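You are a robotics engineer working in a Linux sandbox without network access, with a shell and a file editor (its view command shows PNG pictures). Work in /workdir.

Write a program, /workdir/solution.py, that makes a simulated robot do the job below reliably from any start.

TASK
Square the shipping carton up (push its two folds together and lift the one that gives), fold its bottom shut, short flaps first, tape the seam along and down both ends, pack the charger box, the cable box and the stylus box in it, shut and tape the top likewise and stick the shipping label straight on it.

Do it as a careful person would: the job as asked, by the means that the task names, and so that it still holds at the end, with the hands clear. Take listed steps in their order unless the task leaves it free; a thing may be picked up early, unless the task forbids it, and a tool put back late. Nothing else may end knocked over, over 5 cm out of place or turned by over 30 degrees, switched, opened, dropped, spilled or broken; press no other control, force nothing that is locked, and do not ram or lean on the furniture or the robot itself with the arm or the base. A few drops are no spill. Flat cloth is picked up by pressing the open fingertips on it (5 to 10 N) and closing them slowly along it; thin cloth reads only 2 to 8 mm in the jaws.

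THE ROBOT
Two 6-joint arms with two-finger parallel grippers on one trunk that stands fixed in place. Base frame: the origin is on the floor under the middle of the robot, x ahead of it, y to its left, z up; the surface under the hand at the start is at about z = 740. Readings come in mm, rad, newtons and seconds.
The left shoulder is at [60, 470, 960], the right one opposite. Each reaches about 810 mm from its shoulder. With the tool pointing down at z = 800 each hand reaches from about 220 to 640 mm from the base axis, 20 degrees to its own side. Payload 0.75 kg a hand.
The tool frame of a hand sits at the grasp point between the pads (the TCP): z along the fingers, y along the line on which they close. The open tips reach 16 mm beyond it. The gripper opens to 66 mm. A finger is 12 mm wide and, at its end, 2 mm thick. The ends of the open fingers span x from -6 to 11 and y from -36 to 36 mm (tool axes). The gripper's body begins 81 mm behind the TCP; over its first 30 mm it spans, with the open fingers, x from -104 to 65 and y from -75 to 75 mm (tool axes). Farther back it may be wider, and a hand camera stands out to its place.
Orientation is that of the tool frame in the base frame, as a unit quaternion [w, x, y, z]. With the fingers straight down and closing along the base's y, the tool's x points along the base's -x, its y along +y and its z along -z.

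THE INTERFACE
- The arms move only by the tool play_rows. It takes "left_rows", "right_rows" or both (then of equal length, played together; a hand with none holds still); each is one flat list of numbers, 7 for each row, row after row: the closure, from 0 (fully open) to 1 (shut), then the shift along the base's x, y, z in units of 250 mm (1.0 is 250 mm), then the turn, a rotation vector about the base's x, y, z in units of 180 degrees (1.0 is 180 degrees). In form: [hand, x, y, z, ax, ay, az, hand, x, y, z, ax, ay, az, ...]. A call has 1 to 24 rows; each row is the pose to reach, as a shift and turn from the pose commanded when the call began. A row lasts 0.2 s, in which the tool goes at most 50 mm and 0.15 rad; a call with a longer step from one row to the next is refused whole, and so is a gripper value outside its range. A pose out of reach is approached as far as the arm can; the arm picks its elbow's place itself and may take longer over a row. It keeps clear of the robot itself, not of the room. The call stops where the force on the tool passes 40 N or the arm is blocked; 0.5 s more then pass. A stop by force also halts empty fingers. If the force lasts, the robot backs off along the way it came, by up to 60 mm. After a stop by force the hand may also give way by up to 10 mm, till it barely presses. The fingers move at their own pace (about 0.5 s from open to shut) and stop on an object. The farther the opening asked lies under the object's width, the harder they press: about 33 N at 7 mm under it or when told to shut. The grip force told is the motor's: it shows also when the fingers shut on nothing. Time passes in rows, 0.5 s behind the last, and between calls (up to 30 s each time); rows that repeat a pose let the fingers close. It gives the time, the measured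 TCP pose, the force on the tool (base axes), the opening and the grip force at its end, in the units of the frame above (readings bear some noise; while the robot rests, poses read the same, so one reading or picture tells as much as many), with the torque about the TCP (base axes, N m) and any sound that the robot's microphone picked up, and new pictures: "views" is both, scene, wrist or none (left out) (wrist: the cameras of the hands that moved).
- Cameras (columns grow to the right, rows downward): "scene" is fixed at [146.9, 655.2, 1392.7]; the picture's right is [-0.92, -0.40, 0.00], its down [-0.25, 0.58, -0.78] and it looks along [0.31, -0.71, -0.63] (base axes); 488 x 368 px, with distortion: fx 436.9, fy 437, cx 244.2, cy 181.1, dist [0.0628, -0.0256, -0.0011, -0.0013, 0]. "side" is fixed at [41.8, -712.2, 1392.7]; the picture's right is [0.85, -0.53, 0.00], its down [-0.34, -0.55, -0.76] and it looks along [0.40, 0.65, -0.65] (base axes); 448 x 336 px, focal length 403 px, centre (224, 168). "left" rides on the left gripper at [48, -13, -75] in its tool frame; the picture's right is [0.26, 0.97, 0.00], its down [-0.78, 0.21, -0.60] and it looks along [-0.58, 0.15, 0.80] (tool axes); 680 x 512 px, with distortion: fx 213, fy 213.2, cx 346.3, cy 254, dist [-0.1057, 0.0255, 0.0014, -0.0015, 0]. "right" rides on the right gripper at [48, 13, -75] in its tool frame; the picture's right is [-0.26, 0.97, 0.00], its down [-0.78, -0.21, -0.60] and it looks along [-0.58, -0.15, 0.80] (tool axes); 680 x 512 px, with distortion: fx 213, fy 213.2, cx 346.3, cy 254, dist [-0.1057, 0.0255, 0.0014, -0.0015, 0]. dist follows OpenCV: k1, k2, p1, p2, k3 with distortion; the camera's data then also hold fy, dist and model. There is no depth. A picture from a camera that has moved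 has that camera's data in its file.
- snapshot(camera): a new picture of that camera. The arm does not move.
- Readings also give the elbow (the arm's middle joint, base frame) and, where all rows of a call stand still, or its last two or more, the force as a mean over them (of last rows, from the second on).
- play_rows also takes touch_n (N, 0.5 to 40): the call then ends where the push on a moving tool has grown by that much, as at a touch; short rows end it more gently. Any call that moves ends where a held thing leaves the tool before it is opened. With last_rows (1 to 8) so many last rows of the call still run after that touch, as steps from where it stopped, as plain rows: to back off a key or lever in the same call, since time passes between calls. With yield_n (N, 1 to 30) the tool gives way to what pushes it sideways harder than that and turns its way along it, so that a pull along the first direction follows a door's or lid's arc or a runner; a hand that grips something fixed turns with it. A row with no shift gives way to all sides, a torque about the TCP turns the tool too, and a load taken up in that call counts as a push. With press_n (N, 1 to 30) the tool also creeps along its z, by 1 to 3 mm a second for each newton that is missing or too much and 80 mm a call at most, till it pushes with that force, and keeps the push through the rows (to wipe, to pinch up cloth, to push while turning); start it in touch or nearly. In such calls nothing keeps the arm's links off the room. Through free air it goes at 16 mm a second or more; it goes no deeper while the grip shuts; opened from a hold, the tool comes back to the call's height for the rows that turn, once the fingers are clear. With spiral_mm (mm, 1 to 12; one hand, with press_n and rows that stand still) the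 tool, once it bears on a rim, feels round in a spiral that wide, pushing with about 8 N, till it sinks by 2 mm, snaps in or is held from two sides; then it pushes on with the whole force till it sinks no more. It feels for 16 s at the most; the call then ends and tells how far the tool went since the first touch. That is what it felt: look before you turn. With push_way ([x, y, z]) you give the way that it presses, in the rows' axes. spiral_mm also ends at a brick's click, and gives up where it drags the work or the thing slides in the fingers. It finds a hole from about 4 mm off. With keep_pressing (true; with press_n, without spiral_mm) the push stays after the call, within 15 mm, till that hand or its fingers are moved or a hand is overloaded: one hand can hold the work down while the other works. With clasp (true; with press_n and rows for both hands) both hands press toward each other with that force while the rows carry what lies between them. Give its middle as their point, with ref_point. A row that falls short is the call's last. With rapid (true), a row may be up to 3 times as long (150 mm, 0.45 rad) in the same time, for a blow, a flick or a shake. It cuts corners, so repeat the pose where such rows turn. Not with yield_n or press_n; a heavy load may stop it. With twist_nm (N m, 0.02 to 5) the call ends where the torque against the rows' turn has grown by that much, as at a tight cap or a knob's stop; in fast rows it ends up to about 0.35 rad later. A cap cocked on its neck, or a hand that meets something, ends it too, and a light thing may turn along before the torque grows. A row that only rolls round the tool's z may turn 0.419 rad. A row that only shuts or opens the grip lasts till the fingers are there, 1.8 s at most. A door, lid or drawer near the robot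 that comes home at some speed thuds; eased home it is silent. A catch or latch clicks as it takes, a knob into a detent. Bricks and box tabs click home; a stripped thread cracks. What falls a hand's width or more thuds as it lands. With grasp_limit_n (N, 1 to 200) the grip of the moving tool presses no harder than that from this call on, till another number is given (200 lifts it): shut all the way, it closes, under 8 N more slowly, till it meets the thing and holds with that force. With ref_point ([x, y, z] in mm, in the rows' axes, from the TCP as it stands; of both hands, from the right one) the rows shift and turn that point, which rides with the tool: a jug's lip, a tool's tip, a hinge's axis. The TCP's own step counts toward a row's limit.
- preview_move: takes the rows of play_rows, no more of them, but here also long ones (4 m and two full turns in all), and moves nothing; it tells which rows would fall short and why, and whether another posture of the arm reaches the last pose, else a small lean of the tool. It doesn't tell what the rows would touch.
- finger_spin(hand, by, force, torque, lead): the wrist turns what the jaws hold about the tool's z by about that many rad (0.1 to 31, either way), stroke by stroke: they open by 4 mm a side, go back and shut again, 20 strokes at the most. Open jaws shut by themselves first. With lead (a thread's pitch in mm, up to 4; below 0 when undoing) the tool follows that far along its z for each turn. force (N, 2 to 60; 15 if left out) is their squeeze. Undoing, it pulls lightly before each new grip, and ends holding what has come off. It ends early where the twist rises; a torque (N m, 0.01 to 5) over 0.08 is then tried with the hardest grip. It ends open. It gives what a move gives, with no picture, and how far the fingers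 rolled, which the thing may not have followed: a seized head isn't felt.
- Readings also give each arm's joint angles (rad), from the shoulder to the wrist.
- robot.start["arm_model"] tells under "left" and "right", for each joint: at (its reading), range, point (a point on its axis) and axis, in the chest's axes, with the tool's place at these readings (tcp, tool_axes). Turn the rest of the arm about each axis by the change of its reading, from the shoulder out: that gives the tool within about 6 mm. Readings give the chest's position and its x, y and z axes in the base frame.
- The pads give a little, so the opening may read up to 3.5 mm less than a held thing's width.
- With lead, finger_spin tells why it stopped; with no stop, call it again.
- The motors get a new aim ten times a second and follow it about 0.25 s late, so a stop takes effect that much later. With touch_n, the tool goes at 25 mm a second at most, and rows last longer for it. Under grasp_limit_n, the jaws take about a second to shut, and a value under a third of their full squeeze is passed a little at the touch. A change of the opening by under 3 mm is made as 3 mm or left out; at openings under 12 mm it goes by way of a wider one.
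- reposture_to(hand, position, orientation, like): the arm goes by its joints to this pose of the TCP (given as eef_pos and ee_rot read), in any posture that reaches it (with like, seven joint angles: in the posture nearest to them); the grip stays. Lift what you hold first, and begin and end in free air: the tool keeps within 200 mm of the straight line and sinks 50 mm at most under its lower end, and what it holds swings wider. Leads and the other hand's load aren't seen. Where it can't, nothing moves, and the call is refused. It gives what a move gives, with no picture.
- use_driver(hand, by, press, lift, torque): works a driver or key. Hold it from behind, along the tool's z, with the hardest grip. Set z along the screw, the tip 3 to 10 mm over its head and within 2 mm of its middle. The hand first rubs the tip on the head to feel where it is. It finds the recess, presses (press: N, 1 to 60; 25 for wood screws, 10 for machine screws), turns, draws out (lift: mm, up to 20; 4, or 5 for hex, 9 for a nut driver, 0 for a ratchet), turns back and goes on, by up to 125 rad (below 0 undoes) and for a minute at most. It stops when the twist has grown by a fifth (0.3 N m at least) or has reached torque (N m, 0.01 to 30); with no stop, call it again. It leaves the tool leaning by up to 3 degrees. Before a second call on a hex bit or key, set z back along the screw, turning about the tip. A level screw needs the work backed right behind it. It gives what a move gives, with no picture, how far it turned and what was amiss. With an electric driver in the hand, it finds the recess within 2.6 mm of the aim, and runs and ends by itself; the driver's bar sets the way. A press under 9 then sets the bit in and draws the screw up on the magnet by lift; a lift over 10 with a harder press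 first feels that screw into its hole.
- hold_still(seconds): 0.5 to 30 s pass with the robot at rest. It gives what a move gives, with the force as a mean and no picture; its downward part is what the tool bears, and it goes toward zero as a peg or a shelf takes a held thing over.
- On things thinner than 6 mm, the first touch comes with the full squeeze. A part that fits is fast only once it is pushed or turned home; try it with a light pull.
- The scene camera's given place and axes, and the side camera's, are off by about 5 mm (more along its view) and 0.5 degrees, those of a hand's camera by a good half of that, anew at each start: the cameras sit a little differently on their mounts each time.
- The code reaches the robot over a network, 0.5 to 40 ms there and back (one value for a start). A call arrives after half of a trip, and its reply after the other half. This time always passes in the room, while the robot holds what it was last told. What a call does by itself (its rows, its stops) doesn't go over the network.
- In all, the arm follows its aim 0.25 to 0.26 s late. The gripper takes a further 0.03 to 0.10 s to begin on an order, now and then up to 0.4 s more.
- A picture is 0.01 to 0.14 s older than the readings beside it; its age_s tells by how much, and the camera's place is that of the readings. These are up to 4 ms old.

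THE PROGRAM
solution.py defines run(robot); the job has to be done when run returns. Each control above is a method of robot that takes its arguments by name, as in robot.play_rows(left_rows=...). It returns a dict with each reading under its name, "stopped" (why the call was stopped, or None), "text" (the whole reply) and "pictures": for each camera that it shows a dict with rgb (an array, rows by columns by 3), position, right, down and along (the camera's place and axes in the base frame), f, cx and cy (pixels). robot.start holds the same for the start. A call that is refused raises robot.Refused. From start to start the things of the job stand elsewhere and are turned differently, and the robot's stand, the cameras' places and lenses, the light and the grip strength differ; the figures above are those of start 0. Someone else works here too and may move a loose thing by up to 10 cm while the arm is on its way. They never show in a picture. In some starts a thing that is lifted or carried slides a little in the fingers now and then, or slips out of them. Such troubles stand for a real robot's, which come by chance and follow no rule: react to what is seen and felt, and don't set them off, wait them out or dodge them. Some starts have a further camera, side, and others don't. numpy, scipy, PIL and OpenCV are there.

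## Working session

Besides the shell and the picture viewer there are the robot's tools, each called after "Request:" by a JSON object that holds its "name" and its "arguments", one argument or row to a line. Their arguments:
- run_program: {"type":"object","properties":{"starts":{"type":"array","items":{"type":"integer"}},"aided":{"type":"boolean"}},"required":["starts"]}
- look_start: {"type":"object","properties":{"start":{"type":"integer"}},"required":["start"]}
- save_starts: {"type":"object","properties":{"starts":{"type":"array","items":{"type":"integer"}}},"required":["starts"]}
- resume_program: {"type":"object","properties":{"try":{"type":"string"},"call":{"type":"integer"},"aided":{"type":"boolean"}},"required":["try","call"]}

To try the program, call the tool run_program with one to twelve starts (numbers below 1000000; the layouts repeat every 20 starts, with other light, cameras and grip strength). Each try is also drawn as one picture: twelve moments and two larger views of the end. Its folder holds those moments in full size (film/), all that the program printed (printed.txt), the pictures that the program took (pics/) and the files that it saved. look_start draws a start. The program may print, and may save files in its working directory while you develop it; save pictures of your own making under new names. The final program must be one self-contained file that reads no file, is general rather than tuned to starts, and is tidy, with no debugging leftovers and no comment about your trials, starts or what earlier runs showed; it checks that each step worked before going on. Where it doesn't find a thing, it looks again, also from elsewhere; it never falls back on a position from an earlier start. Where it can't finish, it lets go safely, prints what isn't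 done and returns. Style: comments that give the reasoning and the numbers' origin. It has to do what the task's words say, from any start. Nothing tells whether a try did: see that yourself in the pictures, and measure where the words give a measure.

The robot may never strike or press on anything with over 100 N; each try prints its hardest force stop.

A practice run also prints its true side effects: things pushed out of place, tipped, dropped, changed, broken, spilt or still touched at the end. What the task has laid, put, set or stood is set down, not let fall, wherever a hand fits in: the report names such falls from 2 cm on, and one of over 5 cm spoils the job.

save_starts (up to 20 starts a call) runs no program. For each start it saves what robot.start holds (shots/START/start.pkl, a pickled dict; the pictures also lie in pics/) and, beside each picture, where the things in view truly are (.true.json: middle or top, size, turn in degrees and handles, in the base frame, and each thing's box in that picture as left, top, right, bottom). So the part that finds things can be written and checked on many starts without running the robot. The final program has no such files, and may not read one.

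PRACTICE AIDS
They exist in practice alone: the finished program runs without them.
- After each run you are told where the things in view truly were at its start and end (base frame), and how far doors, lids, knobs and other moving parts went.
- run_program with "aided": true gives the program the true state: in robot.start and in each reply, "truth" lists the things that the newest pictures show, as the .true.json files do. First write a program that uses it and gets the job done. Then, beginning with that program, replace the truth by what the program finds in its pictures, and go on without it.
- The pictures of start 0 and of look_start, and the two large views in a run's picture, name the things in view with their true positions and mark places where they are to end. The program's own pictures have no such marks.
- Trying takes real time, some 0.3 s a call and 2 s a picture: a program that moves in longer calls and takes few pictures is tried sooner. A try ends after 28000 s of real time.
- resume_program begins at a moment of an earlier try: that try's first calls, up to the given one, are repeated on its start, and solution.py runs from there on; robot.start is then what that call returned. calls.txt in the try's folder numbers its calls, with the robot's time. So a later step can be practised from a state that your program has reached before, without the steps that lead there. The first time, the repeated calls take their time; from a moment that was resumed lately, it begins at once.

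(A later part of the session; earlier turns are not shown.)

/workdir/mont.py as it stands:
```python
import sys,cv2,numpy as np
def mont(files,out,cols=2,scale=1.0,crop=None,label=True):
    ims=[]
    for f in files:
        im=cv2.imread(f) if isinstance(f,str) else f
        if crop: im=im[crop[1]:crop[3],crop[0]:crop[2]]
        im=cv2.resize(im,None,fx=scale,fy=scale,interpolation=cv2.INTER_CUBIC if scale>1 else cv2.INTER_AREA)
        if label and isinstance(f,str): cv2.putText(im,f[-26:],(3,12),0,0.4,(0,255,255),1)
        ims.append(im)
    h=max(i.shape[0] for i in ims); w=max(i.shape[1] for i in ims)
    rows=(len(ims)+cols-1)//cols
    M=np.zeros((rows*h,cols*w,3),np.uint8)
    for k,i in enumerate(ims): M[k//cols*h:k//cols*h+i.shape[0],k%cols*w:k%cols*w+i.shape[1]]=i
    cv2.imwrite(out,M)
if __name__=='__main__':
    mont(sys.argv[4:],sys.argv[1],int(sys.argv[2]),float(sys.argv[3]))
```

View /workdir/v/c.png

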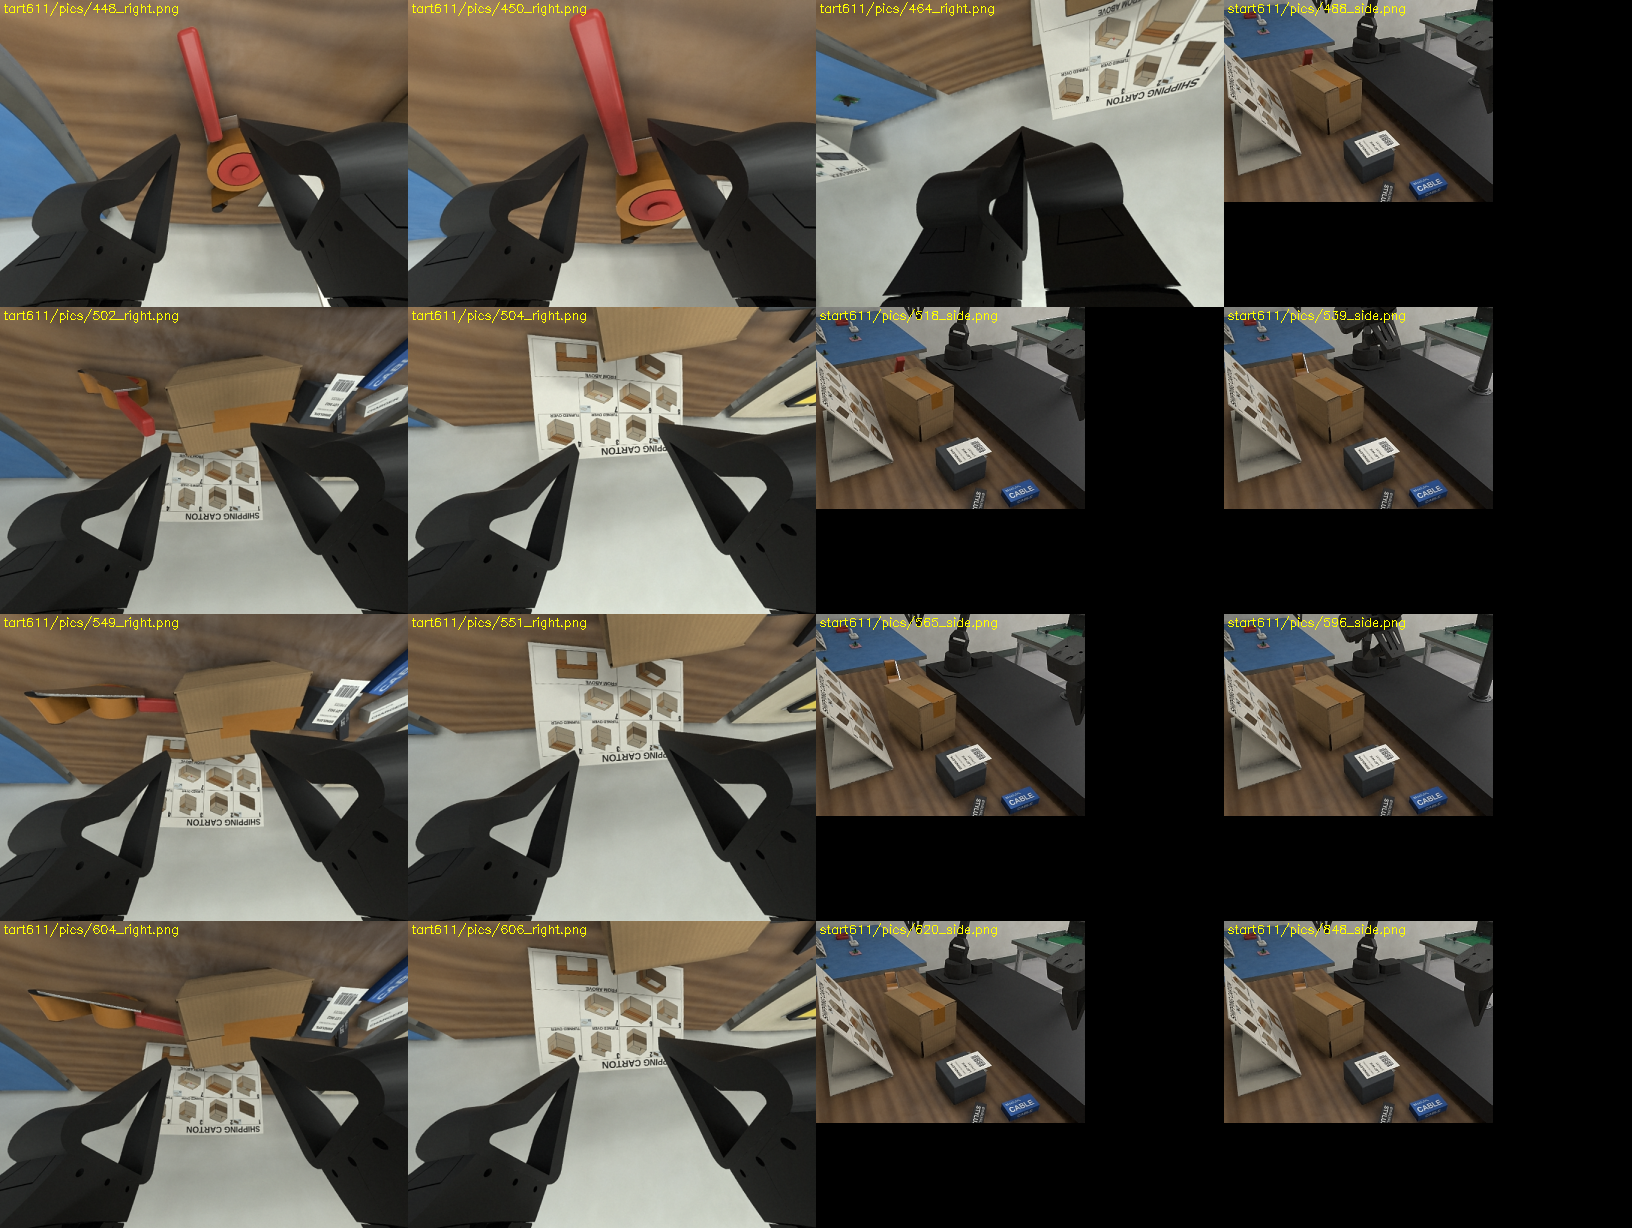

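```bash
cd /workdir && for d in runs/127_start* runs/128_start*; do cmp -s $d/solution.py solution.py && s=same || s=DIFF; echo "== $d ($s)"; cut -c1-150 $d/printed.txt; done; python3 lint.py solution.py; python3 -m py_compile solution.py && wc -l solution.py; grep -n -i "open(\|pickle\|truth\|imwrite\|\.save(" solution.py; P=runs/128_start611/pics; python3 mont.py v/d.png 4 0.5 $P/344_right.png $P/358_right.png $P/371_right.png $P/378_right.png $P/383_right.png $P/389_right.png $P/405_right.png $P/410_scene.png $P/426_scene.png $P/442_scene.png $P/448_right.png $P/464_right.png
```

```text
== runs/127_start600 (same)
The carton is packed, taped and labelled.
== runs/127_start601 (same)
The carton is packed, taped and labelled.
== runs/127_start603 (same)
The carton is packed, taped and labelled.
== runs/127_start605 (same)
The carton is packed, taped and labelled.
== runs/127_start607 (same)
Trouble with taping the top: a move was stopped (stopped in row 5 (right hand): the held thing left the tool; the commanded pose is now the measured o
The carton is packed, taped and labelled.
== runs/127_start610 (same)
Trouble with taping the bottom: a move was stopped (stopped in row 11 (right hand): the held thing left the tool; the commanded pose is now the measur
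The carton is packed, taped and labelled.
== runs/127_start619 (same)
The carton is packed, taped and labelled.
== runs/128_start602 (same)
Trouble with squaring the carton: the fold does not give.
The carton is packed, taped and labelled.
== runs/128_start606 (same)
The carton is packed, taped and labelled.
== runs/128_start608 (same)
The carton is packed, taped and labelled.
== runs/128_start611 (same)
Trouble with taping the bottom: the tape gun is not in the hand.
Trouble with taping the bottom: a move was stopped (stopped in row 10 (right hand): the force on the tool passed its limit at 40 N (the readings are f
Trouble with taping the bottom: a move was stopped (stopped in row 8 (right hand): the force on the tool passed its limit at 42 N (the readings are fr
Trouble with taping the bottom: the tape gun is not found.
Trouble with taping the bottom: the tape gun is not found.
Trouble with taping the bottom: the tape gun is not found.
Trouble with taping the bottom: the tape gun is not found.
Not done: taping the bottom, turning it over, opening the top, packing, folding the top shut, taping the top, labelling.
== runs/128_start614 (same)
The carton is packed, taped and labelled.
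== runs/128_start615 (same)
The carton is packed, taped and labelled.
== runs/128_start617 (same)
The carton is packed, taped and labelled.
unused in densify {'rows'}
undefined set()
2796 solution.py
```

View /workdir/v/d.png

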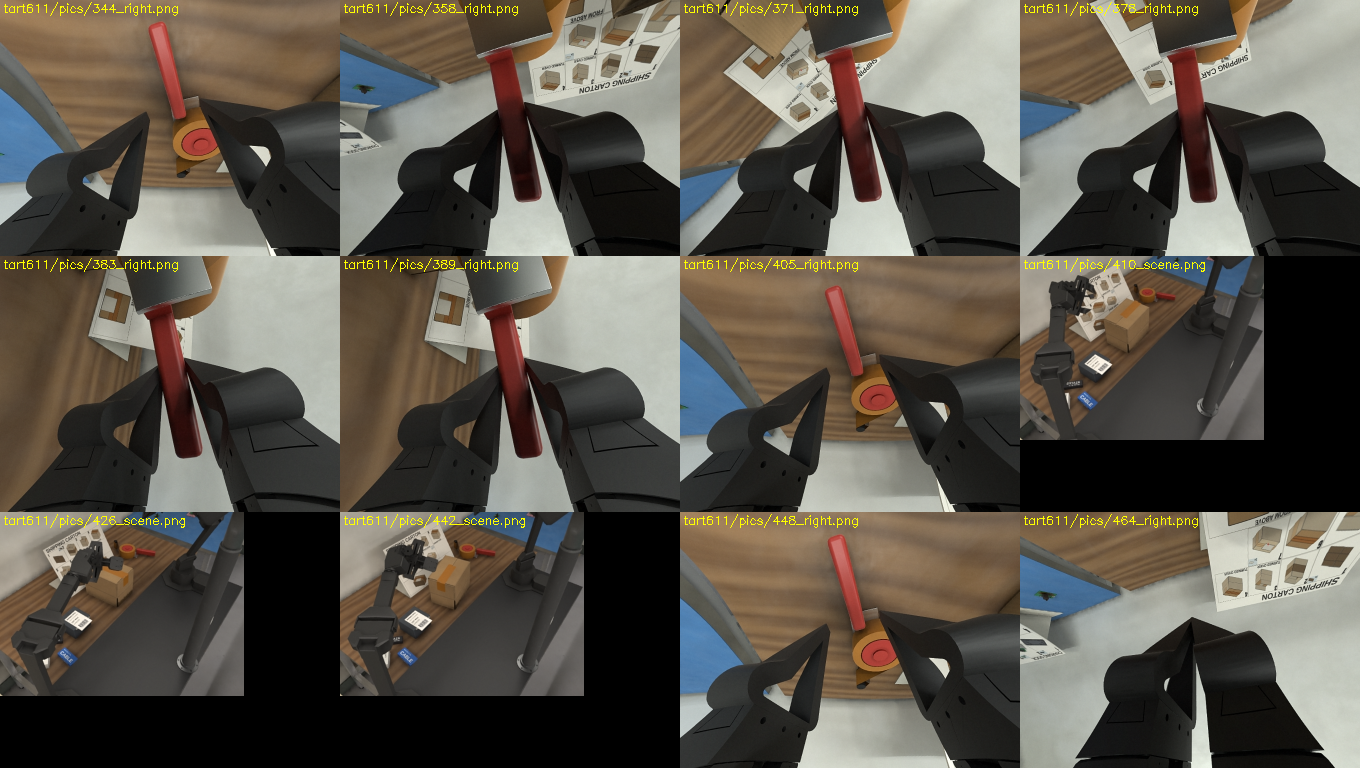

